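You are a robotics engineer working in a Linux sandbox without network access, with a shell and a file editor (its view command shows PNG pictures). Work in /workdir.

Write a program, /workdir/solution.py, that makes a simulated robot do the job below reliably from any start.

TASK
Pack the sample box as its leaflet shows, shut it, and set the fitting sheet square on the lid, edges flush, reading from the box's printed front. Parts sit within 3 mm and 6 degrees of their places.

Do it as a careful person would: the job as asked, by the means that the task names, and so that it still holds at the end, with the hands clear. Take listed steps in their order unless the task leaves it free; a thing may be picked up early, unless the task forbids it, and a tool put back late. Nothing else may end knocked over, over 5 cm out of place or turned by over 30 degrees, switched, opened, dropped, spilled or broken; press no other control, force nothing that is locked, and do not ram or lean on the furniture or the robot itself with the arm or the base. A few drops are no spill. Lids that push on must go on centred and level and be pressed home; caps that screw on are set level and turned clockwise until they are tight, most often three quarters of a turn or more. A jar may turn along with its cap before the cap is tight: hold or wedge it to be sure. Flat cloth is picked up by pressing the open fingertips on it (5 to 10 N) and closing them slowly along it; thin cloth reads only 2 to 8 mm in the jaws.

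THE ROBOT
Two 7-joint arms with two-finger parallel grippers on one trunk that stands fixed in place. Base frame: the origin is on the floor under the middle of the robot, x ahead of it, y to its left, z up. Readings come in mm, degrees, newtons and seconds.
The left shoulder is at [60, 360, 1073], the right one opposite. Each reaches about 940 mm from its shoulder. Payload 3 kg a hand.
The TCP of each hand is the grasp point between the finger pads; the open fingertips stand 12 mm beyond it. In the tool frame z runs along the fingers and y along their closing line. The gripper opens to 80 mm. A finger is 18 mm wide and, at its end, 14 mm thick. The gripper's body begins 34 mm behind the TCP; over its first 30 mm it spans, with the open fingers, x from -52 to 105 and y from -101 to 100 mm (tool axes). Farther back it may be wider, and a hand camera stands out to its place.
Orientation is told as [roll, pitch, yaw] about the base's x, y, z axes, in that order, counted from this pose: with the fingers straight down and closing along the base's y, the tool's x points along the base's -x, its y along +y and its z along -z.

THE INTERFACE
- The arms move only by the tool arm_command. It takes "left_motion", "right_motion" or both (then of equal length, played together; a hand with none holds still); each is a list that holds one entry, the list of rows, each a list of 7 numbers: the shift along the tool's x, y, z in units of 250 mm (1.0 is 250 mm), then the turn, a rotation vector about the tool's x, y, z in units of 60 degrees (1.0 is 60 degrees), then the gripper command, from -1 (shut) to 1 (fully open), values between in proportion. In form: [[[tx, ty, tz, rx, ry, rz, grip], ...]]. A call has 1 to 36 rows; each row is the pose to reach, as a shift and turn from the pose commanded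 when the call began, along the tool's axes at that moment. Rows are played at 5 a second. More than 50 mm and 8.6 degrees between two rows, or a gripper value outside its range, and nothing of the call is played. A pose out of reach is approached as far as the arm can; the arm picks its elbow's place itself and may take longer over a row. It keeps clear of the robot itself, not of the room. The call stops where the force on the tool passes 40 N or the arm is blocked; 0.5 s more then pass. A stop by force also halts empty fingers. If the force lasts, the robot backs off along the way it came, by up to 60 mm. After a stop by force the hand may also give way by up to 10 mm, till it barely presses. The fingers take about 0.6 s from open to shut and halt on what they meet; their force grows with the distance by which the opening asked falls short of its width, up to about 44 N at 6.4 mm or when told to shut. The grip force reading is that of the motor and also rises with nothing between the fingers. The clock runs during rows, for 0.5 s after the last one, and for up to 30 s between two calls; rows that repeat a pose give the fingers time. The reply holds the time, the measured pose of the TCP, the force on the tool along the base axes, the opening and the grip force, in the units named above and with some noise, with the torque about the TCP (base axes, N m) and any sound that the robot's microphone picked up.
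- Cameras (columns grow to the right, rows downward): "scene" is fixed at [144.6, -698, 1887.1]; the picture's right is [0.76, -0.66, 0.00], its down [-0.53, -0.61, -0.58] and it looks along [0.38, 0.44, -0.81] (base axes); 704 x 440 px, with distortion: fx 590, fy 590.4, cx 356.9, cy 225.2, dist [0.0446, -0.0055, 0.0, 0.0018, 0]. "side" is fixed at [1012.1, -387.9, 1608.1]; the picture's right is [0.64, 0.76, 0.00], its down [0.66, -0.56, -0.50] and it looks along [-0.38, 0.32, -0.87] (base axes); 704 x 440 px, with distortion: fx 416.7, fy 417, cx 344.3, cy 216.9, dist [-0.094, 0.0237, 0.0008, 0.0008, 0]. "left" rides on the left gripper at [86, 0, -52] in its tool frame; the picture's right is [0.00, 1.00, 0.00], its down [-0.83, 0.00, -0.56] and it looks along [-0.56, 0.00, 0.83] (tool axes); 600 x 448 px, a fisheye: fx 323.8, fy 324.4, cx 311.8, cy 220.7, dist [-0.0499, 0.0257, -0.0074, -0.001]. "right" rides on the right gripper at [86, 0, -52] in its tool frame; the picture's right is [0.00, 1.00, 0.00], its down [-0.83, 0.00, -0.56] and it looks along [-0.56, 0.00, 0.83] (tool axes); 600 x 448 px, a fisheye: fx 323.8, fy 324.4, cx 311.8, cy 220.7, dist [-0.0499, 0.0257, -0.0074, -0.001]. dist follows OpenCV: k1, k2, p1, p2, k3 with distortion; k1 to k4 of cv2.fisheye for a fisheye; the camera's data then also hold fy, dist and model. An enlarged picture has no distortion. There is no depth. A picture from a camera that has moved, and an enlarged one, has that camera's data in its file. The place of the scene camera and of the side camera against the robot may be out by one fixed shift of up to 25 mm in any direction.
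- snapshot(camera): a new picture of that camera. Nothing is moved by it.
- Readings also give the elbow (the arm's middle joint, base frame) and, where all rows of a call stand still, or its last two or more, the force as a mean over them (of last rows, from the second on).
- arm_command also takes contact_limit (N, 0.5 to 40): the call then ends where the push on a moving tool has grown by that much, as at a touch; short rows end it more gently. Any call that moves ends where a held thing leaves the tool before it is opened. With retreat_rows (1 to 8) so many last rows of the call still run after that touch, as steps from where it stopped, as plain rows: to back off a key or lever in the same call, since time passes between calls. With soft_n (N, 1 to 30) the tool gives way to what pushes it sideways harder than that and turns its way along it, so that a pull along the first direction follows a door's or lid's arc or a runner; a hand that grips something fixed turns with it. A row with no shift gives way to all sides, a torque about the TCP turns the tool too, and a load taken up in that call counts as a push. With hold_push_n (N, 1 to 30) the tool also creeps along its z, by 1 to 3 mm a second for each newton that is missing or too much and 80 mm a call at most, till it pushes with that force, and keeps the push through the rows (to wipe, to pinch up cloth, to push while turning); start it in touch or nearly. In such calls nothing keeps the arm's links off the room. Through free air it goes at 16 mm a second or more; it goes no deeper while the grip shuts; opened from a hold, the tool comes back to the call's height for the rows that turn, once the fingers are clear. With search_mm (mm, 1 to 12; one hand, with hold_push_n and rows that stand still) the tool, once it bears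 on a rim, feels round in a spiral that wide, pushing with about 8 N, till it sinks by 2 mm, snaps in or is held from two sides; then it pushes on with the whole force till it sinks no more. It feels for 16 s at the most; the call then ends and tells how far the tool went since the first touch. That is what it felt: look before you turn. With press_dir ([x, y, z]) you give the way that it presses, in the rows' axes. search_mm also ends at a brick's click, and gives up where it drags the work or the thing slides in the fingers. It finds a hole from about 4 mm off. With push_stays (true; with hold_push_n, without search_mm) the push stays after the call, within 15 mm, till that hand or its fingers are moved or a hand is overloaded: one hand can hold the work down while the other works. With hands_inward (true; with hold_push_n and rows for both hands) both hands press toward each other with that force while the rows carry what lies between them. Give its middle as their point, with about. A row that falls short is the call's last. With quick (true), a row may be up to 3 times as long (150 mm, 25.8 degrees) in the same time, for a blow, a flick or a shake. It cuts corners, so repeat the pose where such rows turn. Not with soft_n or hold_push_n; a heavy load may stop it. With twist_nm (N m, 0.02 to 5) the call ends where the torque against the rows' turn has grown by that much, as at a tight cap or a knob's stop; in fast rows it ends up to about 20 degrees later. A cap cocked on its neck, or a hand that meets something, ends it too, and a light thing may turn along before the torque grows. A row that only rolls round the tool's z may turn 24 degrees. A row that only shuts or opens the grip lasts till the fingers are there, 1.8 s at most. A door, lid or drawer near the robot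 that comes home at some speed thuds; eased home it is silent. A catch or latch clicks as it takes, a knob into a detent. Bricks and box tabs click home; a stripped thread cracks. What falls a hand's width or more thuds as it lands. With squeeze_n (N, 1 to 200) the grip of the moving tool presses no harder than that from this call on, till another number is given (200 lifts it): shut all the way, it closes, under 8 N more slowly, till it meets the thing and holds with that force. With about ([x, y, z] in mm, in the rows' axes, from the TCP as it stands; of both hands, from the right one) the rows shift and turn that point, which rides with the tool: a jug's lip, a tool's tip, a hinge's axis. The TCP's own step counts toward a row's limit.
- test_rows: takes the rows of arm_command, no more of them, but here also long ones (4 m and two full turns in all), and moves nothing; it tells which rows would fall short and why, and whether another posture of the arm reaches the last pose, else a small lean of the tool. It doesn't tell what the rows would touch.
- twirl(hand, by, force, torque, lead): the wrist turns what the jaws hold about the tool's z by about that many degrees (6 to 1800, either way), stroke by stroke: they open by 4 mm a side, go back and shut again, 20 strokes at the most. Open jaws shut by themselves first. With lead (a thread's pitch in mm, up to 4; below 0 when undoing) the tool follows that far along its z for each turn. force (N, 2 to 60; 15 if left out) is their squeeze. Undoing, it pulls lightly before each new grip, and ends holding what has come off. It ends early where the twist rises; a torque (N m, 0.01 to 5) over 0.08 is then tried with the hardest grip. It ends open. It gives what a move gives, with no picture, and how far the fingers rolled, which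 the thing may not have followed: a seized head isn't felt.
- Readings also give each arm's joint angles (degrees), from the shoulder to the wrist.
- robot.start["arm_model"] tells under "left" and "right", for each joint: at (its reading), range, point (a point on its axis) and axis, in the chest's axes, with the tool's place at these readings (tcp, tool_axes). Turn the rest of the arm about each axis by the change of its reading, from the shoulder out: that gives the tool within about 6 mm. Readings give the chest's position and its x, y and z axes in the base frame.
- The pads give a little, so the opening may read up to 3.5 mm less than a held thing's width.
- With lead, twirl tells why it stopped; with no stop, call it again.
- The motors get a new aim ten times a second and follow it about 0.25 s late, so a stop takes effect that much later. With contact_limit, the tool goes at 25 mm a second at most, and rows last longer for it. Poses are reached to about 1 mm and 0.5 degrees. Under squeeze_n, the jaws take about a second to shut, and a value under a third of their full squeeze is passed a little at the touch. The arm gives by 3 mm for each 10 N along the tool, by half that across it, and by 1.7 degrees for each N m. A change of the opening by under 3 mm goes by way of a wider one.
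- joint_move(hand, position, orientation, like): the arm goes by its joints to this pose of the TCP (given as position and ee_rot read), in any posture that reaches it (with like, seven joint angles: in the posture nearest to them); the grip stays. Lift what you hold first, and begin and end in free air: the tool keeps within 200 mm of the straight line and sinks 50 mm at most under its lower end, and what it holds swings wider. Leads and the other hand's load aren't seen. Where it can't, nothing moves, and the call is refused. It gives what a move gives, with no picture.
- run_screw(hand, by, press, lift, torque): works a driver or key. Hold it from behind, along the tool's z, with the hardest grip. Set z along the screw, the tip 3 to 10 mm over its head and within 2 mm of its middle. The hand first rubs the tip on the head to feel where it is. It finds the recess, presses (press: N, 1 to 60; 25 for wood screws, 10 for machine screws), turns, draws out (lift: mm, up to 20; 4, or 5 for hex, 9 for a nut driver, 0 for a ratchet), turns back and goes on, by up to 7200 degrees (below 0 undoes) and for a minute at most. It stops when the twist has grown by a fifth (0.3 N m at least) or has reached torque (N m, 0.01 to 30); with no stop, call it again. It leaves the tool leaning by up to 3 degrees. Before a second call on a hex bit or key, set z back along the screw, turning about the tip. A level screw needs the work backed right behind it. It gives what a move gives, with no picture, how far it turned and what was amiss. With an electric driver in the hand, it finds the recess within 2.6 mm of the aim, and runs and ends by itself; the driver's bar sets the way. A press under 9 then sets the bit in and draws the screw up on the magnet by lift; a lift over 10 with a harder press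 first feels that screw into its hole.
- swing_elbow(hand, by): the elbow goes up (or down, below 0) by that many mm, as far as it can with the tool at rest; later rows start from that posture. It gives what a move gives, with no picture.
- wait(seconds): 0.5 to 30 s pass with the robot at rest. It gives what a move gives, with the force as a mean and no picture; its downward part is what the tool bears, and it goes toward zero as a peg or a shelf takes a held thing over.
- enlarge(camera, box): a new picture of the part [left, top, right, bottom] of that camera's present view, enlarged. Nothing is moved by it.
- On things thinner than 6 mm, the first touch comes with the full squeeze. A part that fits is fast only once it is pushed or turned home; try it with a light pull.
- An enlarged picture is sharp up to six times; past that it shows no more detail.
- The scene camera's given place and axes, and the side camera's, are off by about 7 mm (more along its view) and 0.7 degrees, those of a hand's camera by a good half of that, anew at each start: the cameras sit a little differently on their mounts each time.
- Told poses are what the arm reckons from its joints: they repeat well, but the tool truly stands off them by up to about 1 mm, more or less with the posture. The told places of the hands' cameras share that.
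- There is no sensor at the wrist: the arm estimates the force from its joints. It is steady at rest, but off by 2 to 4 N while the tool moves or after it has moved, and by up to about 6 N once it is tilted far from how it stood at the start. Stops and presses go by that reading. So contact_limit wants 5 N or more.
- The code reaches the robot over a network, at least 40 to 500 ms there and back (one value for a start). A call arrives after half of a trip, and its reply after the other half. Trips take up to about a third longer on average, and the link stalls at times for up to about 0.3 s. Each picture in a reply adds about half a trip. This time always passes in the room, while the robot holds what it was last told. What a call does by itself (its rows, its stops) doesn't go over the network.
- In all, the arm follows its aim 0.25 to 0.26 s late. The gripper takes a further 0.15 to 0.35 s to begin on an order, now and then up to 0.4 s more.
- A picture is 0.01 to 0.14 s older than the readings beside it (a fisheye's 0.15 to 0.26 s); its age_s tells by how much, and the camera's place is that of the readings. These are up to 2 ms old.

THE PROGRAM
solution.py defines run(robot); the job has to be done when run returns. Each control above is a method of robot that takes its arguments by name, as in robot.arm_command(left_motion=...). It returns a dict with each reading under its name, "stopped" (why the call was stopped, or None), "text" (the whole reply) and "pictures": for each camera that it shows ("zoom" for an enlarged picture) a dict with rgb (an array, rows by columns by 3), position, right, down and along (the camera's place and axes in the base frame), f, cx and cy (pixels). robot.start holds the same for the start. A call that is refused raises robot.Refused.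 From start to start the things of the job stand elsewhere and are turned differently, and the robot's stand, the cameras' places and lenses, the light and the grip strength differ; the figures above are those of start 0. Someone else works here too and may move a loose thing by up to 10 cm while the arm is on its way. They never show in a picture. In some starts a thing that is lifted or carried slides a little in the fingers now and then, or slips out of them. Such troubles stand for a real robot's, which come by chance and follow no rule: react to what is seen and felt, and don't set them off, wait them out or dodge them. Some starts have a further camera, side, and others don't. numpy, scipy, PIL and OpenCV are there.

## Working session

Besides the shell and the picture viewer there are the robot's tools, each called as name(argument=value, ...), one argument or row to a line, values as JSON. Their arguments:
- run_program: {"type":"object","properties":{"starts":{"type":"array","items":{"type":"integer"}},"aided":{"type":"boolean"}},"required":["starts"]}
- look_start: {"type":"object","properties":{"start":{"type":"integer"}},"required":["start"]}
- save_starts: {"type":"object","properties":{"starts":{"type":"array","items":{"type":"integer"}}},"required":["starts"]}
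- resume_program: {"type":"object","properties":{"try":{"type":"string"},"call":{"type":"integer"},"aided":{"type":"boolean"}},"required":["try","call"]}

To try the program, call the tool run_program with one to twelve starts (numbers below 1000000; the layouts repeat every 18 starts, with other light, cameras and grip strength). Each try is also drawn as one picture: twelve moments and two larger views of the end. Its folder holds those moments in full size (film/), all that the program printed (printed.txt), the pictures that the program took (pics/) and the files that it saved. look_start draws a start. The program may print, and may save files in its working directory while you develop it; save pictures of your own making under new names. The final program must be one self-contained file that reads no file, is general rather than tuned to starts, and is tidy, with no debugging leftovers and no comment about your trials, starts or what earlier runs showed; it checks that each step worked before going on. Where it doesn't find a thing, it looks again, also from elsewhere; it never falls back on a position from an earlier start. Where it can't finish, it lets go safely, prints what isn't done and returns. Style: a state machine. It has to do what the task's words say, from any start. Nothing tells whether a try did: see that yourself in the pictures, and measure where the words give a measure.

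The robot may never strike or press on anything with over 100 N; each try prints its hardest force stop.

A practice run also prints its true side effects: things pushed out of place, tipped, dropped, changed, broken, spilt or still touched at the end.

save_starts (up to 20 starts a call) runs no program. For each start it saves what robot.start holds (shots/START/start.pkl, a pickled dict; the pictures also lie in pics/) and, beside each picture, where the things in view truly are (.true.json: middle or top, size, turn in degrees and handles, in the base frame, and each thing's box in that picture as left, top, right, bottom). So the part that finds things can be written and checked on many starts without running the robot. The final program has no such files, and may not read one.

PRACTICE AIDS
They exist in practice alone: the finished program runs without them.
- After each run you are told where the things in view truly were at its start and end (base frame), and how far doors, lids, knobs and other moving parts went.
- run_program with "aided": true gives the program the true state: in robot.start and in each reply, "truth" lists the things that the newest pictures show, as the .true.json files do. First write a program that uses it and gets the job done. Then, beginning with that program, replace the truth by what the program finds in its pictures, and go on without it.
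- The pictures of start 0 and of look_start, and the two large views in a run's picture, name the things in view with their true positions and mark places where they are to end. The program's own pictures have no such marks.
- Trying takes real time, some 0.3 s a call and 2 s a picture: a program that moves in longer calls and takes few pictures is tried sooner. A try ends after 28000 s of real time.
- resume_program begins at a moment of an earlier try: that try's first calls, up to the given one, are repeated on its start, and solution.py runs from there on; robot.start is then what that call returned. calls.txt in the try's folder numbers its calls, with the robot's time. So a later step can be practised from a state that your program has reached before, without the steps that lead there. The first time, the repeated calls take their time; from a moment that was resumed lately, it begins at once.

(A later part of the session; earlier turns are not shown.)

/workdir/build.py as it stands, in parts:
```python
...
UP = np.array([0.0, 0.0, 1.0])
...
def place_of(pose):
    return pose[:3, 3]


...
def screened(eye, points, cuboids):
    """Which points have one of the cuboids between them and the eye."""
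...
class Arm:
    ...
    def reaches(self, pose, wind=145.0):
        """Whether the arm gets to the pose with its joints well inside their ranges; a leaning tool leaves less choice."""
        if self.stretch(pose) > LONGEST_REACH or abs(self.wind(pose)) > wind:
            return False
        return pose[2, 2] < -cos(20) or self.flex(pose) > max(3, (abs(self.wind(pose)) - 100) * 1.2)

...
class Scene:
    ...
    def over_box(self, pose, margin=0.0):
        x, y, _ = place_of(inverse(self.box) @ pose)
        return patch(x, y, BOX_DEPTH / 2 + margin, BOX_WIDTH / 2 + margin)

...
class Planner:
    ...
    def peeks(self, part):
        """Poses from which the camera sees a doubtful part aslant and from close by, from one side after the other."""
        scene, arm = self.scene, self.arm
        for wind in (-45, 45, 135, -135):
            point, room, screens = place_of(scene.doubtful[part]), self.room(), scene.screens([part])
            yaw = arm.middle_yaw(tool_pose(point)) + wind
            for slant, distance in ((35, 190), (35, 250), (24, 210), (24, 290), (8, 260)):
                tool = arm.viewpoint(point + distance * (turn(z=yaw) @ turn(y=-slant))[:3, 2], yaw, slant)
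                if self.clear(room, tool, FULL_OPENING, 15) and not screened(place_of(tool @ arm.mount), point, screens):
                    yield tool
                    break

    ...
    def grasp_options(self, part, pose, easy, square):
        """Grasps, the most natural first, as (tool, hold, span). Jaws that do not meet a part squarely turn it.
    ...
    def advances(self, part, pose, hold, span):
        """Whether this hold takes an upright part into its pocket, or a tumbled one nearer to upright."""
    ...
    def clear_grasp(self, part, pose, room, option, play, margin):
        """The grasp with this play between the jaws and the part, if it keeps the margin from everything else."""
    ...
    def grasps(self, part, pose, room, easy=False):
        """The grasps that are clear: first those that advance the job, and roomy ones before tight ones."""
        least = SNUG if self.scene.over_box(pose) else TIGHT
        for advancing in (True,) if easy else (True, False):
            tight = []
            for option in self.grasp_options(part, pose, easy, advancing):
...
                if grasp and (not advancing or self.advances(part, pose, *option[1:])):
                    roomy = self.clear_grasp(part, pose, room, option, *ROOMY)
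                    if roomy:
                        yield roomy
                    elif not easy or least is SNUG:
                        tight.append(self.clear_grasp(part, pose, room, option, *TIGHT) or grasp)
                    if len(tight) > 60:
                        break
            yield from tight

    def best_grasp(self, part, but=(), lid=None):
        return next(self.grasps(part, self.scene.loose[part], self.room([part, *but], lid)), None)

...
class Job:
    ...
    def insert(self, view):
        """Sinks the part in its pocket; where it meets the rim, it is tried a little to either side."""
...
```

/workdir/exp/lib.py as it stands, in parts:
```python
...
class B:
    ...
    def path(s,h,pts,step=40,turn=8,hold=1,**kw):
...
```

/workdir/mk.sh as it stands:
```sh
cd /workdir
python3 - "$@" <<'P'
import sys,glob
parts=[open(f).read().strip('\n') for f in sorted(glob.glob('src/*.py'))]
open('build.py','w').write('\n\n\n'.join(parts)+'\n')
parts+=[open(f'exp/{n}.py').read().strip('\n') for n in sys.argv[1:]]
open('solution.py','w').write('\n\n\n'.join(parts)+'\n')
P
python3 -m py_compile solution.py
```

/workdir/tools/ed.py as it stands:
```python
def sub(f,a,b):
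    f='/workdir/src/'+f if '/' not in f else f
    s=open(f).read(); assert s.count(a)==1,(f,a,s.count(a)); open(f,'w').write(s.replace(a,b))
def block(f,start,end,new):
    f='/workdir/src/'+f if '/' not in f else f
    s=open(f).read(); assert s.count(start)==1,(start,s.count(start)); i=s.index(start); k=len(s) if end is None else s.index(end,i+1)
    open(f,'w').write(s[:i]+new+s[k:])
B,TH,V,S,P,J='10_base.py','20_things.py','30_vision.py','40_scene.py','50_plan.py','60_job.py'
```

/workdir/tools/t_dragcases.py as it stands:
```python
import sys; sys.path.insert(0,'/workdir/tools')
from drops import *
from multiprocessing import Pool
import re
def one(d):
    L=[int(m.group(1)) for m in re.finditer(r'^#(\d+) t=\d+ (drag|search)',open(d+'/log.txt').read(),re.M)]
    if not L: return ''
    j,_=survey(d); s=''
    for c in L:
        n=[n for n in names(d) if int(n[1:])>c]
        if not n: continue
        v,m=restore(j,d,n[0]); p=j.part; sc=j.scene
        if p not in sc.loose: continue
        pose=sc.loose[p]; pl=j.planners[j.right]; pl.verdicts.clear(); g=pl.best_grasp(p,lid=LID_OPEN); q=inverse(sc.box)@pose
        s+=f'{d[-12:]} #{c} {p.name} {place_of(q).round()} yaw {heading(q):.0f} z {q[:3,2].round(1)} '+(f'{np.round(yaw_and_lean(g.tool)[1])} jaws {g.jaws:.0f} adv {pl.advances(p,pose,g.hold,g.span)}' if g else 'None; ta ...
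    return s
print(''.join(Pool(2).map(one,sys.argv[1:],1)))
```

View /tmp/a.png

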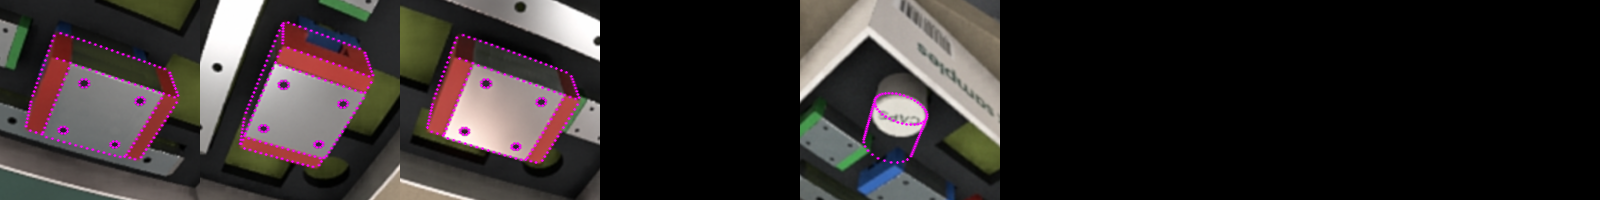

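```bash
cd /workdir && cat > /tmp/e1.py <<'E'
import sys; sys.path.insert(0,'/workdir/tools')
from ed import *
block(P,'''        least = SNUG if''','''    def best_grasp''','''        boxed = self.scene.over_box(pose)
        for least, advancing in product((TIGHT, SNUG)[:1 + boxed], (True,) if easy else (True, False)):
            tight = []
            for option in self.grasp_options(part, pose, easy, advancing):
                grasp = self.arm.reaches(option[0], 125 if easy else 145) and self.clear_grasp(part, pose, room, option, *least)
                if grasp and (not advancing or self.advances(part, pose, *option[1:])):
                    roomy = self.clear_grasp(part, pose, room, option, *ROOMY)
                    if roomy:
                        yield roomy
                    elif boxed or not easy:
                        tight.append(grasp)
                    if len(tight) > 60:
                        break
            yield from tight

''')
sub(P,'not screened(place_of(tool @ arm.mount), point, screens)','not screened(place_of(tool @ arm.mount), point + 15 * UP, screens)')
E
python3 /tmp/e1.py; sh mk.sh; export OMP_NUM_THREADS=1 OPENBLAS_NUM_THREADS=1; time python3 tools/t_dragcases.py runs/050_start{118,134,154}; sed -i 's/WHICH=.*; SEED=1; FIRST=5/WHICH=["white pot","yellow pot","orange pack"]; SEED=2; FIRST=1/' exp/dropbox.py; tail -2 exp/dropbox.py; sh mk.sh dbg dropbox
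```

```text
050_start118 #494 white pot [-47. -66.  43.] yaw 10 z [ 0.2  0.8 -0.6] None; tactic None
050_start118 #518 white pot [-49. -61.  41.] yaw 142 z [-0.8 -0.   0.7] [-0. 30.  0.] jaws 42 adv True
050_start118 #558 white pot [-49. -64.  41.] yaw 143 z [ 0.6  0.  -0.8] [ 0. 42. -0.] jaws 35 adv True
050_start118 #581 white pot [-50. -63.  41.] yaw -61 z [ 0.8  0.  -0.6] [-0. 42.  0.] jaws 35 adv True
050_start134 #239 medium block [-44. -67.  46.] yaw 63 z [0. 0. 1.] None; tactic ('drag', 'right', 'medium block')
050_start134 #258 medium block [-43. -67.  46.] yaw 64 z [0. 0. 1.] None; tactic ('drag', 'right', 'medium block')
050_start134 #414 white pot [-41. -80.  47.] yaw -18 z [0. 0. 1.] [ 0.  0. -0.] jaws 31 adv True
050_start154 #53 rail [ 11. -76.  55.] yaw -17 z [0.2 0.9 0.3] None; tactic ('pick', 'left', 'rail')
050_start154 #445 white pot [-25. -82.  47.] yaw 93 z [-0.  1.  0.] None; tactic None
050_start154 #469 white pot [-45. -84.  46.] yaw 10 z [-0.2  1.   0. ] None; tactic None

WHICH=["white pot","yellow pot","orange pack"]; SEED=2; FIRST=1
Job.inspect=lambda j: None
real	1m5.973s
user	1m56.034s
sys	0m0.521s
```

run_program(
  starts=[98,116,101,103],
  aided=true,
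)

```text
start 98: the program ran to its end; ended at 1057 s after 462 calls; force stops 0; side effects: none; picture: runs/051_start98/film.png
truly, at the start (base frame, mm): white sample box middle [621.0, -33.0, 759.0], turned -83.0 degrees; sample rail middle [794.0, -274.0, 740.0], turned 100.0 degrees; large show block middle [716.0, -212.0, 743.0], turned -67.0 degrees; medium show block middle [510.0, -344.0, 741.0], turned 4.0 degrees; small show block middle [621.0, -208.0, 740.0], turned 87.0 degrees; yellow grease pot middle [496.0, -194.0, 744.0], turned -152.0 degrees; white cap pot middle [636.0, -328.0, 743.0], turned 80.0 degrees; orange seal pack middle [569.0, -259.0, 742.0], turned 96.0 degrees; fitting sheet middle [659.0, 192.0, 765.0], turned 5.0 degrees; blue camera head middle [572.0, -438.0, 779.0], turned -90.0 degrees; green magnet head middle [634.0, -438.0, 781.0], turned -90.0 degrees; red probe head middle [696.0, -438.0, 775.0], turned -90.0 degrees; tool block middle [665.0, -438.0, 763.0], turned -90.0 degrees; yellow nozzle head middle [758.0, -438.0, 776.0], turned -90.0 degrees; dock post middle [645.0, -528.0, 775.0], turned -94.0 degrees; dock post middle [745.0, -528.0, 775.0], turned -85.0 degrees
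truly, at the end (base frame, mm): white sample box middle [624.0, -32.0, 759.0], turned -83.0 degrees; sample rail middle [670.0, -26.0, 764.0], turned 98.0 degrees; large show block middle [617.0, 25.0, 767.0], turned -83.0 degrees; medium show block middle [625.0, -46.0, 765.0], turned -83.0 degrees; small show block middle [633.0, -103.0, 764.0], turned 98.0 degrees; yellow grease pot middle [569.0, 24.0, 768.0], turned 93.0 degrees; white cap pot middle [586.0, -99.0, 767.0], turned -120.0 degrees; orange seal pack middle [575.0, -38.0, 766.0], turned -83.0 degrees; fitting sheet middle [659.0, 192.0, 765.0], turned 5.0 degrees; blue camera head middle [572.0, -438.0, 779.0], turned -90.0 degrees; green magnet head middle [634.0, -438.0, 781.0], turned -90.0 degrees; red probe head middle [696.0, -438.0, 775.0], turned -90.0 degrees; dock post middle [645.0, -528.0, 775.0], turned -94.0 degrees; tool block middle [665.0, -438.0, 763.0], turned -90.0 degrees
truly, parts that move: sample box lid turns from 0 (shut) to 150 (open) degrees: 150 at the start, 150 to 150 on the way, 150 at the end
The white pot slipped out of the fingers. | The orange pack slipped out of the fingers. | The yellow pot slipped out of the fingers. | Not done: shut the lid, set the sheet on the lid

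start 116: the program ran to its end; ended at 456 s after 212 calls; force stops 0; side effects: none; picture: runs/051_start116/film.png
truly, at the start (base frame, mm): white sample box middle [621.0, -32.0, 759.0], turned -83.0 degrees; sample rail middle [794.0, -274.0, 740.0], turned 100.0 degrees; large show block middle [716.0, -212.0, 743.0], turned -67.0 degrees; medium show block middle [510.0, -344.0, 741.0], turned 4.0 degrees; small show block middle [621.0, -208.0, 740.0], turned 87.0 degrees; yellow grease pot middle [496.0, -194.0, 744.0], turned -152.0 degrees; white cap pot middle [637.0, -328.0, 743.0], turned 80.0 degrees; orange seal pack middle [569.0, -259.0, 742.0], turned 96.0 degrees; fitting sheet middle [659.0, 192.0, 765.0], turned 5.0 degrees; blue camera head middle [572.0, -438.0, 779.0], turned -90.0 degrees; green magnet head middle [634.0, -438.0, 781.0], turned -90.0 degrees; red probe head middle [696.0, -438.0, 775.0], turned -90.0 degrees; tool block middle [665.0, -438.0, 763.0], turned -90.0 degrees; sheet rest middle [659.0, 192.0, 747.0], turned -79.0 degrees; dock post middle [645.0, -528.0, 775.0], turned -94.0 degrees; yellow nozzle head middle [758.0, -438.0, 776.0], turned -90.0 degrees
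truly, at the end (base frame, mm): white sample box middle [623.0, -32.0, 759.0], turned -83.0 degrees; sample rail middle [669.0, -27.0, 764.0], turned 97.0 degrees; large show block middle [616.0, 25.0, 767.0], turned -83.0 degrees; medium show block middle [624.0, -44.0, 765.0], turned -82.0 degrees; small show block middle [633.0, -103.0, 764.0], turned 96.0 degrees; yellow grease pot middle [496.0, -194.0, 744.0], turned -152.0 degrees; white cap pot middle [587.0, -101.0, 772.0], turned -116.0 degrees; orange seal pack middle [569.0, -259.0, 742.0], turned 96.0 degrees; fitting sheet middle [659.0, 192.0, 765.0], turned 5.0 degrees; blue camera head middle [572.0, -438.0, 779.0], turned -90.0 degrees; green magnet head middle [634.0, -438.0, 781.0], turned -90.0 degrees; red probe head middle [696.0, -438.0, 775.0], turned -90.0 degrees; dock post middle [645.0, -528.0, 775.0], turned -94.0 degrees; tool block middle [665.0, -438.0, 763.0], turned -90.0 degrees
truly, parts that move: sample box lid turns from 0 (shut) to 150 (open) degrees: 150 at the start, 150 to 150 on the way, 150 at the end
The white pot slipped out of the fingers. | Stopped: could not find the white pot where a hand can take it | Not done: pack the white pot, pack the orange pack, pack the yellow pot, shut the lid, set the sheet on the li

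start 101: the program ran to its end; ended at 513 s after 245 calls; force stops 0; side effects: none; picture: runs/051_start101/film.png
truly, at the start (base frame, mm): white sample box middle [680.0, -100.0, 759.0], turned -90.0 degrees; sample rail middle [887.0, -326.0, 740.0], turned 106.0 degrees; large show block middle [844.0, -188.0, 743.0], turned 173.0 degrees; medium show block middle [589.0, -347.0, 741.0], turned 142.0 degrees; small show block middle [637.0, -421.0, 740.0], turned -40.0 degrees; yellow grease pot middle [747.0, -336.0, 744.0], turned -125.0 degrees; white cap pot middle [602.0, -282.0, 743.0], turned -22.0 degrees; orange seal pack middle [697.0, -260.0, 742.0], turned -13.0 degrees; fitting sheet middle [750.0, 128.0, 765.0], turned -17.0 degrees; blue camera head middle [672.0, -488.0, 779.0], turned -90.0 degrees; green magnet head middle [734.0, -488.0, 781.0], turned -90.0 degrees; tool block middle [765.0, -488.0, 763.0], turned -90.0 degrees; red probe head middle [796.0, -488.0, 775.0], turned -90.0 degrees; dock post middle [745.0, -578.0, 775.0], turned -94.0 degrees
truly, at the end (base frame, mm): white sample box middle [682.0, -101.0, 759.0], turned -90.0 degrees; sample rail middle [727.0, -101.0, 764.0], turned 90.0 degrees; large show block middle [682.0, -43.0, 767.0], turned -90.0 degrees; medium show block middle [681.0, -114.0, 765.0], turned -90.0 degrees; small show block middle [681.0, -172.0, 764.0], turned 89.0 degrees; yellow grease pot middle [747.0, -336.0, 744.0], turned -125.0 degrees; white cap pot middle [635.0, -185.0, 777.0], turned 0.0 degrees; orange seal pack middle [697.0, -260.0, 742.0], turned -13.0 degrees; fitting sheet middle [750.0, 128.0, 765.0], turned -17.0 degrees; blue camera head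 middle [672.0, -488.0, 779.0], turned -90.0 degrees; green magnet head middle [734.0, -488.0, 781.0], turned -90.0 degrees
truly, parts that move: sample box lid turns from 0 (shut) to 150 (open) degrees: 150 at the start, 20.9 to 150 on the way, 150 at the end
The white pot slipped out of the fingers. | Stopped: could not find the white pot where a hand can take it | Not done: pack the white pot, pack the orange pack, pack the yellow pot, shut the lid, set the sheet on the li

start 103: the program ran to its end; ended at 150 s after 60 calls; force stops 0; side effects: none; picture: runs/051_start103/film.png
truly, at the start (base frame, mm): white sample box middle [607.0, 49.0, 759.0], turned -90.0 degrees; sample rail middle [881.0, -265.0, 740.0], turned 42.0 degrees; large show block middle [484.0, -164.0, 743.0], turned 172.0 degrees; medium show block middle [588.0, -228.0, 741.0], turned 165.0 degrees; small show block middle [608.0, -138.0, 740.0], turned -72.0 degrees; yellow grease pot middle [755.0, -25.0, 744.0], turned -23.0 degrees; white cap pot middle [775.0, -192.0, 743.0], turned -119.0 degrees; orange seal pack middle [488.0, -4.0, 742.0], turned -60.0 degrees; fitting sheet middle [705.0, 288.0, 765.0], turned 10.0 degrees; blue camera head middle [572.0, -338.0, 779.0], turned -90.0 degrees; green magnet head middle [634.0, -338.0, 781.0], turned -90.0 degrees; red probe head middle [696.0, -338.0, 775.0], turned -90.0 degrees; tool block middle [665.0, -338.0, 763.0], turned -90.0 degrees; yellow nozzle head middle [758.0, -338.0, 776.0], turned -90.0 degrees; dock post middle [645.0, -428.0, 775.0], turned -94.0 degrees; sample box lid middle [753.0, 49.0, 827.0], turned to 150.0 degrees (shut 0.0, open 150.0)
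truly, at the end (base frame, mm): white sample box middle [607.0, 49.0, 759.0], turned -90.0 degrees; sample rail middle [892.0, -344.0, 740.0], turned 46.0 degrees; large show block middle [484.0, -164.0, 743.0], turned 172.0 degrees; medium show block middle [588.0, -228.0, 741.0], turned 165.0 degrees; small show block middle [608.0, -138.0, 740.0], turned -72.0 degrees; yellow grease pot middle [755.0, -25.0, 744.0], turned -23.0 degrees; white cap pot middle [775.0, -192.0, 743.0], turned -119.0 degrees; orange seal pack middle [488.0, -4.0, 742.0], turned -60.0 degrees; fitting sheet middle [705.0, 288.0, 765.0], turned 10.0 degrees; blue camera head middle [572.0, -338.0, 779.0], turned -90.0 degrees; green magnet head middle [634.0, -338.0, 781.0], turned -90.0 degrees; dock post middle [645.0, -428.0, 775.0], turned -94.0 degrees; red probe head middle [696.0, -338.0, 775.0], turned -90.0 degrees; tool block middle [665.0, -338.0, 763.0], turned -90.0 degrees
truly, parts that move: sample box lid turns from 0 (shut) to 150 (open) degrees: 150 at the start, 150 to 150 on the way, 150 at the end
Stopped: could not find the rail where a hand can take it | Not done: pack the rail, pack the small block, pack the medium block, pack the large block, pack the white pot
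```

```bash
cd /workdir; cat runs/051_start103/log.txt | cut -c1-170 | head -50; for s in 116 101; do echo == $s; grep -A14 "forced" runs/051_start$s/log.txt | cut -c1-170; done
```

```text
#0 t=0 survey 
   fixtures 3
   fixtures 4
   v022 sheet [-239.06   97.35  -25.3 ] [ 0.   0.  99.9]
   find rail [ 273. -314.   10.] v022
   find small block [   1. -186.   10.] v022
   find medium block [ -20. -276.   12.] v022
   find large block [-123. -212.   13.] v022
   find white pot [ 168. -241.   13.] v022
   find orange pack [-119.  -53.   12.] v022
   find yellow pot [147. -76.  14.] v022
#22 t=38 pick rail r
   v026 no box
#26 t=65 close_on  57 [  0. -24.   0.] jaws 42.39954260045711 out [0. 0. 1.]
   grip 0.0
   doubt rail [ 881. -265.  740.] truth ([892.0, -344.0, 740.0], 46.0, 0)
#34 t=76 examine 
   v036 no box
   v039 no box
   settle rail [ 892. -344.  740.] z [0. 0. 1.] turns 0 truth ([892.0, -344.0, 740.0], 46.0, 0)
#40 t=88 search rail r
   find rail False v043
   find rail [ 284. -392.   10.] v045
#45 t=113 search rail r
   find rail False v047
   find rail [ 284. -392.   10.] v049
#49 t=123 search rail r
   find rail [ 250. -158.   10.] v051
#51 t=128 search rail r
   find rail False v053
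   find rail [ 284. -392.   10.] v055
#55 t=136 search rail r
   find rail False v057
   find rail [ 284. -392.   10.] v059
#59 t=145 search rail r
Stopped: could not find the rail where a hand can take it
Not done: pack the rail, pack the small block, pack the medium block, pack the large block, pack the white pot, pack the orange pack, pack the yellow pot, shut the lid, s
calls 60 time 150.4 cpu 54
== 116
   forced drop [-17. -93.]
#144 t=238 dropped 
The white pot slipped out of the fingers.
   doubt white pot [ 617. -127.  777.] truth ([587.0, -101.0, 772.0], -116.0, 125)
#145 t=240 examine 
   settle white pot [ 588. -102.  772.] z [-0.6   0.55 -0.57] turns 1 truth ([587.0, -101.0, 772.0], -116.0, 125)
#157 t=269 search white pot r
   find white pot [ 257. -305.   13.] v160
#160 t=310 examine 
   v162 no box
   v164 no box
   settle white pot [ 922. -297.  743.] z [ 0.98  0.17 -0.  ] turns 1 truth ([587.0, -101.0, 772.0], -116.0, 125)
#165 t=320 search white pot r
   find white pot [ 255. -270.   13.] v168
#168 t=328 examine 
== 101
   forced drop [ -44. -101.]
#197 t=369 dropped 
The white pot slipped out of the fingers.
   doubt white pot [ 637. -202.  777.] truth ([635.0, -185.0, 777.0], 0.0, 91)
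#198 t=370 examine 
   settle white pot [ 636. -187.  777.] z [ 0.    1.   -0.02] turns 1 truth ([635.0, -185.0, 777.0], 0.0, 91)
#211 t=408 search white pot r
   find white pot [278. -45.  13.] v214
#214 t=436 examine 
   settle white pot MISSING truth ([635.0, -185.0, 777.0], 0.0, 91)
#218 t=446 search white pot r
   find white pot [278. -44.  13.] v221
#221 t=456 examine 
   settle white pot [ 966. -144.  743.] z [-1.   -0.02 -0.  ] turns 1 truth ([635.0, -185.0, 777.0], 0.0, 91)
#224 t=462 search white pot r
```

View /workdir/runs/051_start103/film.png

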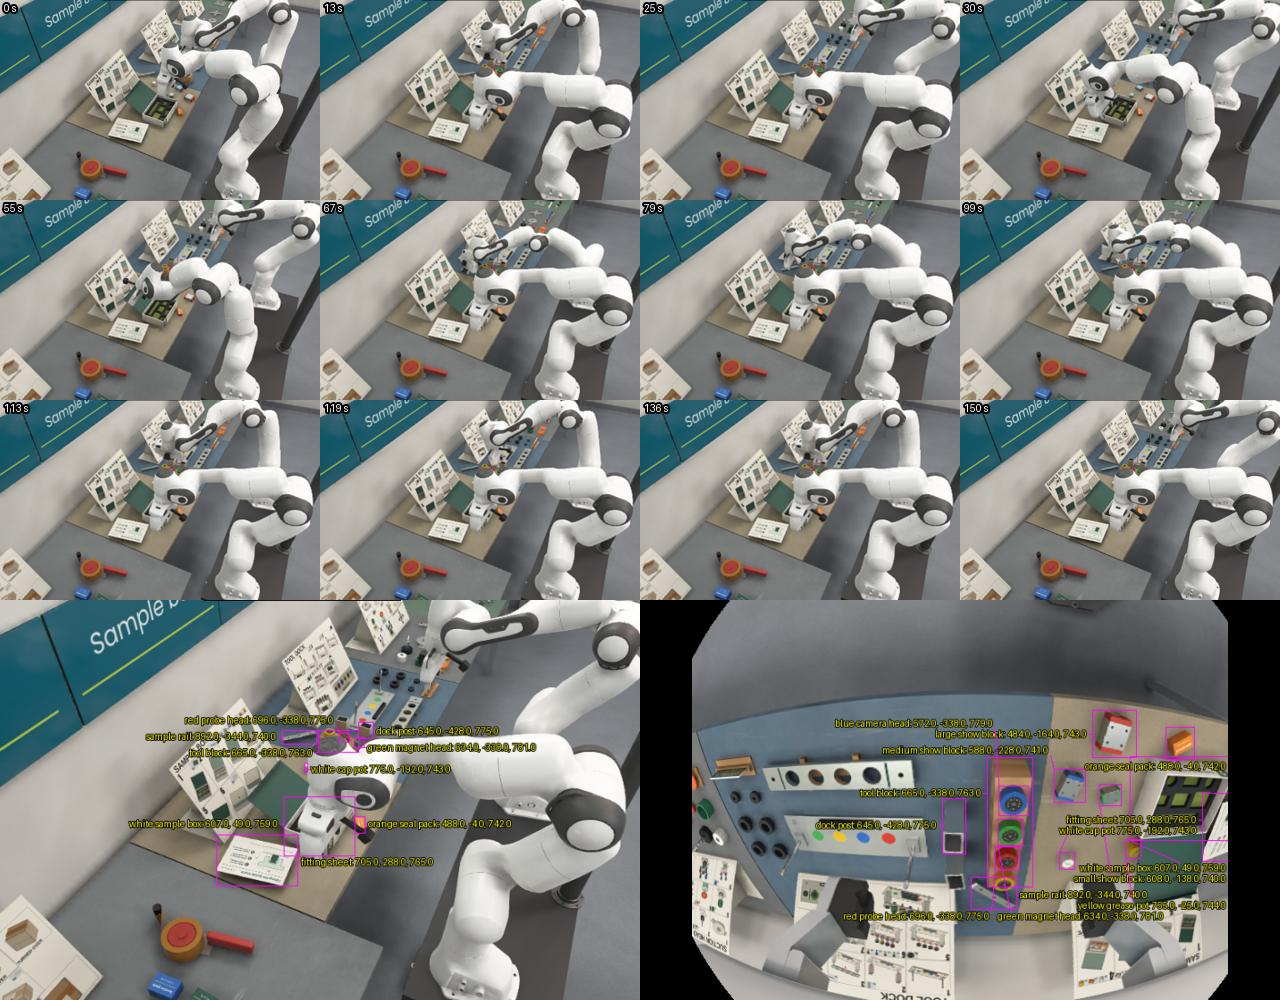

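```bash
cd /workdir && cat src/50_plan.py
```

```text
# ---------------------------------------------------------------- planning

CRUISE = TABLE + 260.0
STAND_OFF = 55.0
PARKING_ZONE = (-195.0, 240.0), (-360.0, 300.0)
RELEASE_SWING = 15.0  # by this much the jaws spring open as they let go
ROOMY, TIGHT, SNUG = (8.0, 5.0), (4.5, 2.0), (2.5, 1.2)  # the play in the jaws and the margin round the hand
FOREARM = (0, 0), (45, 0), (85, 0), (80, 70), (70, 140), (20, 200), (0, 260)
CAGE_RADIUS, CAGE_OVERLAP, CAGE_PLAY = 108.0, 17.0, 7.0
CAGE_YAW, CAGE_PITCH, CAGE_ROLLS = 115.0, 63.0, (-40.0, 20.0)


def body_cuboids(tool):
    camera = [cuboid(tool, (64, 107), (-15, 15), (-75, -32)), cuboid(tool, (22, 64), (-6, 6), (-95, -60))]
    leads = [cuboid(tool, (-15, 15), (-104, 104), (-130, -110)), cuboid(tool, (-25, 25), (-88, 88), (-158, -120))]
    return palm_cuboids(tool) + camera + leads


@lru_cache(maxsize=None)
def body_spheres():
    flange = [[0, 0, -back, radius] for back, radius in ((115, 38), (140, 47), (165, 50), (200, 56), (235, 56))]
    return np.concatenate([skin(body_cuboids(np.eye(4)), 14, 1.5), flange])


@lru_cache(maxsize=None)
def hand_spheres(opening):
    levels = np.arange(TIP, -38, -3.0)
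    thickness = np.interp(-levels, (-TIP, 11, 15, 20), (14, 18.6, 21, 27))
    fingers = [[x, side * (opening / 2 + share * thick), z, 0] for z, thick in zip(levels, thickness)
               for side, x, share in product((1, -1), (-9.5, 0, 9.5), np.linspace(0, 1, 7 if z == TIP else 3))
               if x or share == 1 or z == TIP]
    return np.concatenate([fingers, body_spheres()])


def arm_spheres(arm, tool, opening, load=()):
    """Spheres that stand for the hand, what it holds, the wrist and the forearm, which bulges on its inner side."""
    hand = np.concatenate([hand_spheres(round(opening * 2) / 2)] + [skin([solid], 10) for solid in load])
    wrist = arm.wrist(tool)
    inward = unit(arm.shoulder - wrist)
    inner = -arm.side * unit(np.cross(tool[:3, 2], inward))
    rising = unit(inward + [0, 0, 0.5])
    links = [[*(wrist + aside * inner + up * rising), 51.0] for aside, up in FOREARM]
    return np.concatenate([np.c_[carry(tool, hand[:, :3]), hand[:, 3]], links])


class Room:
    """What an arm must keep clear of."""

    def __init__(self, cuboids, ground=None):
        self.ground = ground
        self.back = np.array([inverse(pose) for pose, _ in cuboids])
        self.halves = np.array([half for _, half in cuboids])

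    def distances(self, points):
        local = self.back[:, :3, :3] @ points.T + self.back[:, :3, 3:]
        beyond = np.abs(local) - self.halves[..., None]
        distances = (np.sqrt(np.square(np.maximum(beyond, 0)).sum(1)) + np.minimum(beyond.max(1), 0)).min(0)
        return np.minimum(distances, self.ground.distance(points) - 3) if self.ground else distances

    def clearance(self, spheres):
        """The bench top's height is known so well that a hair above it counts as room."""
        above = (spheres[:, 2] - spheres[:, 3]).min() - TABLE
        return min((self.distances(spheres[:, :3]) - spheres[:, 3]).min(), above + 4 * (above > 1.5))


@dataclass
class Grasp:
    """A way to hold a part: the tool's pose, the part's pose in the tool, and the way out from there."""
    tool: np.ndarray
    hold: np.ndarray
    span: float
    jaws: float
    out: np.ndarray

    @property
    def stand_off(self):
        return shift(*STAND_OFF * self.out) @ self.tool


def cage(box, angle):
    """The left tool's pose with the lid's side edge between its fingers, and an opening that never pinches the lid."""
    lid = box @ lid_frame(angle)
    tool = turn_of(box) @ tool_pose((0, 0, 0), CAGE_YAW, CAGE_PITCH)
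    tool = tool @ turn(z=-np.clip(np.degrees(np.arctan2(*lid[:3, 2] @ tool[:3, :2])), *CAGE_ROLLS))
    aslant = np.abs(lid[:3, 2] @ tool[:3, :3])
    opening = (aslant @ [FINGER_WIDTH, 0, CAGE_OVERLAP] + LID_THICKNESS) / aslant[1] + CAGE_PLAY
    point = carry(lid, (CAGE_RADIUS, (BOX_WIDTH - CAGE_OVERLAP) / 2, -LID_THICKNESS / 2))
    return shift(*point) @ tool @ shift(z=CAGE_OVERLAP / 2 - TIP), opening


def cage_cuboids(box):
    """The left hand while it holds the lid ajar, with some room round it."""
    tool, opening = cage(box, LID_AJAR)
    wrist = [cuboid(tool, (-50, 50), (-50, 50), (-150, -100)), cuboid(tool, (-100, 100), (-100, 100), (-300, -150))]
    return [(pose, half + 8) for pose, half in finger_cuboids(tool, opening) + body_cuboids(tool) + wrist]


def closing_frames(part, pose):
    """The lines on which the jaws can close: an upright frame with y along it, the part's pose in that, and its span."""
    if part.round:
        level = np.degrees(np.arctan2(pose[2, 1], pose[2, 0]))
        yaws = range(0, 180, 15) if abs(pose[2, 2]) > cos(8) else [level]
        lines = [(pose @ turn(z=yaw), 1) for yaw in yaws]
    else:
        lines = [(pose, axis) for axis in range(3) if part.size[axis] <= WIDEST_GRASP and abs(pose[2, axis]) < sin(40)]
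    for (lying, axis), way in product(lines, (1, -1)):
        frame, across = shift(*place_of(pose)), way * lying[:3, axis]
        along = unit(np.cross(across, UP))
        frame[:3, :3] = np.transpose([along, across, np.cross(along, across)])
        yield frame, inverse(frame) @ lying @ turn(z=180 * (part.round and way < 0)), part.size[axis]


def stances(part, hold, span, spare=0.0):
    """The attitudes in which a held part can be let go on the bench, with the rests that it then tips into, best first.

    With something to spare, they still serve when the part sits a little differently in the fingers.
    """
    hand, found = hand_spheres(round(min(span + RELEASE_SWING, FULL_OPENING))), []
    for rest in part.rests:
        half = np.abs(rest[:3, :3]) @ part.half
        steepest = max(0.75 * np.degrees(np.arctan2(half[:2].min(), half[2])) - 3 - 3 * spare, 0)
        spins = (turn(z=yaw) for yaw in range(0, 360, 90 if part.round else 360))
        for spin, slant in product(spins, sorted(range(-30, 31, 3), key=abs)):
            line = (rest @ spin @ inverse(hold))[:3, 1]
            if abs(slant) > steepest or abs(line[2]) > sin(40):
                continue
            stance, final = part.grounded(turn(*slant * line) @ rest @ spin), part.grounded(rest @ spin)
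            tool = stance @ inverse(hold)
            lowest = (hand[:, :3] @ tool[2, :3] - hand[:, 3]).min() + tool[2, 3]
            if tool[2, 2] < -cos(60 + tool[2, 3] / 6 - 3 * spare) and lowest > 2 + spare and (stance - final)[2, 3] < 12 - 3 * spare:
                found.append((part.turns(rest), len(found), stance, final))
                break
    return [entry[2:] for entry in sorted(found)]


class Planner:
    """Chooses grasps, places and routes that keep an arm clear of the scene."""

    def __init__(self, scene, arm):
        self.scene, self.arm = scene, arm
        self.verdicts, self.blocked = {}, []

    def room(self, but=(), lid=None):
        """The scene without these parts and with the lid at this angle; while it is ajar, the left hand holds it."""
        scene, lid = self.scene, self.scene.lid if lid is None else lid
        keeper = cage_cuboids(scene.box) if lid == LID_AJAR else []
        return Room(box_cuboids(scene.box) + lid_cuboids(scene.box, lid) + keeper + scene.part_cuboids(but)
                    + scene.sheet_cuboids() + scene.fixtures, scene.ground)

    def shunned(self, tool):
        """Whether the hand has met something unforeseen on its way to about this pose."""
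        return any(np.all(np.less(gap(tool, blocked), (20, 12))) for blocked in self.blocked)

    def clearance(self, room, tool, opening, load=()):
        return room.clearance(arm_spheres(self.arm, tool, opening, load))

    def clear(self, room, tool, opening, margin, load=()):
        """Whether the arm keeps this margin; a sample of its spheres settles most cases."""
        spheres = arm_spheres(self.arm, tool, opening, load)
        return room.clearance(spheres[::11]) > margin and room.clearance(spheres) > margin

    def peeks(self, part):
        """Poses from which the camera sees a doubtful part aslant and from close by, from one side after the other."""
        scene, arm = self.scene, self.arm
        for wind in (-45, 45, 135, -135):
            point, room, screens = place_of(scene.doubtful[part]), self.room(), scene.screens([part])
            yaw = arm.middle_yaw(tool_pose(point)) + wind
            for slant, distance in ((35, 190), (35, 250), (24, 210), (24, 290), (8, 260)):
                tool = arm.viewpoint(point + distance * (turn(z=yaw) @ turn(y=-slant))[:3, 2], yaw, slant)
                if self.clear(room, tool, FULL_OPENING, 15) and not screened(place_of(tool @ arm.mount), point + 15 * UP, screens):
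                    yield tool
                    break

    def over(self, pose, by):
        return self.arm.drawn_in(shift(z=by) @ pose, pose)

    def way_out(self, room, tool, jaws, hold, part, margin):
        """A direction in which the hand can leave, with and without the part, to a place from which it can rise; or None."""
        if not self.clear(room, tool, jaws, margin):
            return None
        for out in (UP, -tool[:3, 2]):
            poses = [shift(*back * out) @ tool for back in (8, 18, 30, 42, STAND_OFF)]
            if (self.arm.reaches(poses[-1]) and self.clear(room, poses[0], jaws, margin)
                    and all(self.clear(room, pose, jaws, margin, [(hold, part.half - margin - 1)]) for pose in poses[1:])
                    and all(self.clear(room, self.over(poses[-1], by), jaws, 3, [(hold, part.half)]) for by in (20, 45, 75, 120))):
                return out
        return None

    def grasp_options(self, part, pose, easy, square):
        """Grasps, the most natural first, as (tool, hold, span). Jaws that do not meet a part squarely turn it.

        A tumbled part is taken aslant near an upper edge, so that the hand can turn far before it meets the bench;
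        the hand leans the most where the part stands tallest.
        """
        options, turning = [], square and part.turns(pose) > 0
        pitches = (0, 8, -8, 16, -16) + (24, -24, 36, -36, 48, -48) * (not easy)
        rolls, skews = (5, -5, 10, -10, 16, -16, 23, -23), (15, -15, 28, -28) * (not part.round)
        slants = [(0, 0)] + ([(roll, 0) for roll in rolls] + [(0, skew) for skew in skews]) * (not square)
        for frame, lying, span in closing_frames(part, pose):
            end, top = (np.min(part.half / np.maximum(np.abs(lying[axis, :3]), 1e-6)) for axis in (0, 2))
            if turning:
                alongs, heights = ([6] if part.round and abs(lying[axis, 2]) < 0.5 else [far - 22] if far > 50 else
                                   [far - 2, far - 5, far - 8] for axis, far in ((0, end), (2, top)))
                points = product([side * along for along in alongs for side in (1, -1)], heights)
                pitches = [*range(-78, -50, 6), *range(54, 79, 6)] if top > 50 else range(-48, 49, 6)
            else:
                alongs = [0] + [side * far for far in (20, 35, 50) for side in (1, -1) if far < end - 15 and not square]
                top = part.half[2] * abs(lying[2, 2]) if part.round else top
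                points = product(alongs, [top + TIP - depth for depth in {part.depth, max(part.depth - 4, 7), 13}])
            wind = abs(self.arm.wind(frame @ FINGERS_DOWN))
            for (along, height), pitch, (roll, skew) in product(points, pitches, slants):
                depth = top + TIP - height
                if depth > 0.5 * abs(roll) + 5:
                    cost = (abs(abs(pitch) - 45 - (top - end) / 3) + abs(along) - end - depth if turning else
                            abs(pitch) + 3 * abs(roll) + 2 * abs(skew) + abs(along) + abs(depth - part.depth))
                    options.append((cost + wind / 10, len(options), frame, lying, span, (along, 0, height), pitch, roll, skew))
        for _, _, frame, lying, span, point, pitch, roll, skew in sorted(options):
            yield frame @ tool_pose(point, skew, pitch, roll), inverse(tool_pose(point, 0, pitch, roll / 2)) @ lying, span

    def advances(self, part, pose, hold, span):
        """Whether this hold takes an upright part into its pocket, or a tumbled one nearer to upright."""
        turns = part.turns(pose)
        key = part, turns, *np.rint(hold[:3] * [20, 20, 20, 1]).ravel()
        if key not in self.verdicts:
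            self.verdicts[key] = (any(part.turns(rest) < turns for _, rest in stances(part, hold, span, 1.0)) if turns
                                  else self.packing(part, hold, span) is not None)
        return self.verdicts[key]

    def sequels(self, part, pose):
        """A few dozen of the grasps that would advance the job with the part in this pose."""
        options = [option for option in self.grasp_options(part, pose, True, True) if self.advances(part, pose, *option[1:])]
        return options[::len(options) // 80 * 2 + 1]

    def clear_grasp(self, part, pose, room, option, play, margin):
        """The grasp with this play between the jaws and the part, if it keeps the margin from everything else."""
        tool, hold, span = option
        slant = np.linalg.norm((inverse(tool) @ pose @ inverse(hold))[[0, 2], 1]) * (not part.round) + abs(tool[2, 1]) / 2
        jaws = min(span / np.sqrt(1 - slant ** 2) + 2 * play + 22 * slant, FULL_OPENING)
        out = self.way_out(room, tool, jaws, hold, part, margin)
        if out is not None and Room([(hold, part.half)]).distances(body_spheres()[:, :3]).min() > 4 and not self.shunned(tool):
            return Grasp(tool, hold, span, jaws, out)
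        return None

    def grasps(self, part, pose, room, easy=False):
        """The grasps that are clear: first those that advance the job, and roomy ones before tight ones."""
        boxed = self.scene.over_box(pose)
        for least, advancing in product((TIGHT, SNUG)[:1 + boxed], (True,) if easy else (True, False)):
            tight = []
            for option in self.grasp_options(part, pose, easy, advancing):
                grasp = self.arm.reaches(option[0], 125 if easy else 145) and self.clear_grasp(part, pose, room, option, *least)
                if grasp and (not advancing or self.advances(part, pose, *option[1:])):
                    roomy = self.clear_grasp(part, pose, room, option, *ROOMY)
                    if roomy:
                        yield roomy
                    elif boxed or not easy:
                        tight.append(grasp)
                    if len(tight) > 60:
                        break
            yield from tight

    def best_grasp(self, part, but=(), lid=None):
        return next(self.grasps(part, self.scene.loose[part], self.room([part, *but], lid)), None)

    def dragging(self, part, lid=None):
        """Where to press the shut fingertips on a part that no grasp gets at, and how to slide it out, or None."""
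        scene, pose = self.scene, self.scene.loose[part]
        room, height = self.room([part], lid), np.abs(pose[2, :3]) @ part.half
        alongs = (0, 30, -30, 55, -55) if part is RAIL else (0,)
        pitches = (0, -15, 15) + (-30, 30, -45) * (not part.round)
        presses = [tool_pose(carry(pose, (along, 0, 0)) + UP * height, yaw, pitch) @ shift(9 * np.sign(pitch), 0, -TIP)
                   for pitch, along, yaw in product(pitches, alongs, range(0, 360, 15))]
        presses = [tool for tool in presses if self.arm.reaches(tool, 125)
                   and all(self.clear(room, shift(z=up) @ tool, 0, 4) for up in (0, 25, STAND_OFF))]
        body = skin([(pose, part.half)], 8)[:, :3]
        margin = min(room.distances(body).min() - 1, 6.0)
        lengths = (15, 30) if scene.over_box(pose) else (30, 50, 75, 100, 130)
        for length, way in product(lengths if presses else (), range(0, 360, 20)):
            slides = [shift(far * cos(way), far * sin(way)) for far in np.linspace(0, length, 8)]
            borne = scene.over_box(pose) or scene.ground.on_bench(place_of(slides[-1] @ pose))
            if not borne or any(room.distances(carry(slide, body)).min() < margin for slide in slides):
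                continue
            if all(any(self.grasps(part, slide @ pose, room, True)) for slide in slides[-2:]):
                for tool in presses:
                    if all(self.arm.reaches(slide @ tool) and self.clear(room, slide @ tool, 0, 4) for slide in slides):
                        return tool, slides[-1]
        return None

    def packing(self, part, hold, span):
        """Where in the box's frame to let the part go: as deep in its pocket as leaves the jaws room to open.

        The hand leans toward the front where it has to: the rail lies close to the back wall, and a pocket may lie far off.
        """
        scene, depth, rail = self.scene, FOAM_TOP - SEAT, part is RAIL
        earlier = [(scene.box @ other.seat(), other.half) for other in PARTS[:PARTS.index(part)]]
        room = Room(box_cuboids(scene.box) + lid_cuboids(scene.box, LID_OPEN) + earlier + scene.part_cuboids((part, *scene.packed)))
        options = []
        for yaw, lean, sink in product(range(0, 360, 90 if part.round else 180), (10, 12) if rail else (0, 4), (8, 7, 6, 5, 4, 3)):
            pivot = shift(*part.pocket, FOAM_TOP - sink / 2)
            aim = pivot @ turn(y=-lean) @ inverse(pivot) @ part.seat(depth - sink) @ turn(z=yaw)
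            tool = scene.box @ aim @ inverse(hold)
            if self.arm.reaches(tool, 135) and tool[2, 2] < -cos(28) and not self.shunned(tool):
                aside = np.linalg.norm((tool @ self.arm.mount)[:2, 3] - scene.box[:2, 3])
                options.append((lean * (1 if rail else 3) - 1.5 * sink + aside / 20, len(options), aim, tool))
        opening, margins = (span, [1.0]) if rail else (span + RELEASE_SWING, [2.5, 1.5, 0.5, -0.8])
        for margin, (_, _, aim, tool) in product(margins, sorted(options)):
            if self.clear(room, tool, opening, margin) and all(self.clear(room, shift(z=up) @ tool, span, 0.5) for up in (0, 10, 20)):
                return aim
        return None

    def parking(self, part, hold, span):
        """A way to set the part down where it hinders no other and is easy to take up again, and how it will lie; or None."""
        scene, jaws = self.scene, min(span + RELEASE_SWING, FULL_OPENING)
        room, later = self.room([part]), self.room([part], LID_OPEN)
        points = plane(scene.box, *PARKING_ZONE, TABLE - scene.box[2, 3], 15.0).reshape(-1, 3)
        points = points[np.argsort(np.linalg.norm(points - place_of(self.arm.pose), axis=1))]
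        space = later.distances(points + 10 * UP)
        wanted = [self.best_grasp(other) for other in PARTS if other in scene.loose]
        reserved = [arm_spheres(self.arm, grasp.tool, grasp.jaws)[:, :3] for grasp in wanted if grasp]
        tiers = (38, reserved, True), (24, reserved, True), (14, reserved, True), (14, reserved[:1], True), (14, [], False)
        for stance, rest in stances(part, hold, span):
            least = wrap(yaw_of(self.arm.pose) - yaw_of(stance @ inverse(hold)))
            sequels, wobbly = self.sequels(part, rest), gap(stance, rest)[1] > 1 or part.turns(rest) == 1
            body, surround = (skin([(np.eye(4), part.half + more)], 12)[:, :3] for more in (0, 25 * wobbly))
            for free, kept, easy in tiers:
                yaws = sorted(range(-180, 180, 30), key=lambda yaw: abs(yaw - 90 * (not easy)))
                for point, yaw in product(points[space > free + 10], yaws):
                    spot = shift(*point) @ turn(z=least + yaw)
                    pose, tool = spot @ rest, spot @ stance @ inverse(hold)
                    if not self.arm.reaches(tool, 125) or self.shunned(tool) or not scene.ground.on_bench(carry(pose, surround)):
                        continue
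                    if later.distances(carry(pose, body)).min() < free or any(
                            Room([(pose, part.half)]).distances(spheres).min() < 9 for spheres in kept):
                        continue
                    out = self.way_out(room, tool, jaws, hold, part, 2.0)
                    if out is None or easy and not any(self.arm.reaches(spot @ next_tool, 125) and self.clear_grasp(
                            part, pose, later, (spot @ next_tool, *others), *ROOMY) for next_tool, *others in sequels):
                        continue
                    if self.arm.can_follow([tool]):
                        return Grasp(tool, hold, span, jaws, out), pose
        return None

    def route(self, goal, opening, load=()):
        """Stops that lead to the goal: up, across at the lowest height that is clear, and down; or None."""
        arm, room = self.arm, self.room()
        ends = min(self.clearance(room, pose, opening, load) for pose in (arm.pose, goal))
        for margin, height in product((12.0, 0.5), np.arange(min(arm.pose[2, 3], goal[2, 3]), max(goal[2, 3], CRUISE) + 40, 20)):
            stops = [self.over(pose, height - pose[2, 3]) for pose in (arm.pose, goal) if height > pose[2, 3]] + [goal]
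            if all(self.clear(room, pose, opening, min(margin, ends - 1), load) for pose in arm.way(stops, 15.0, 8.0)):
                return stops
        return None
```

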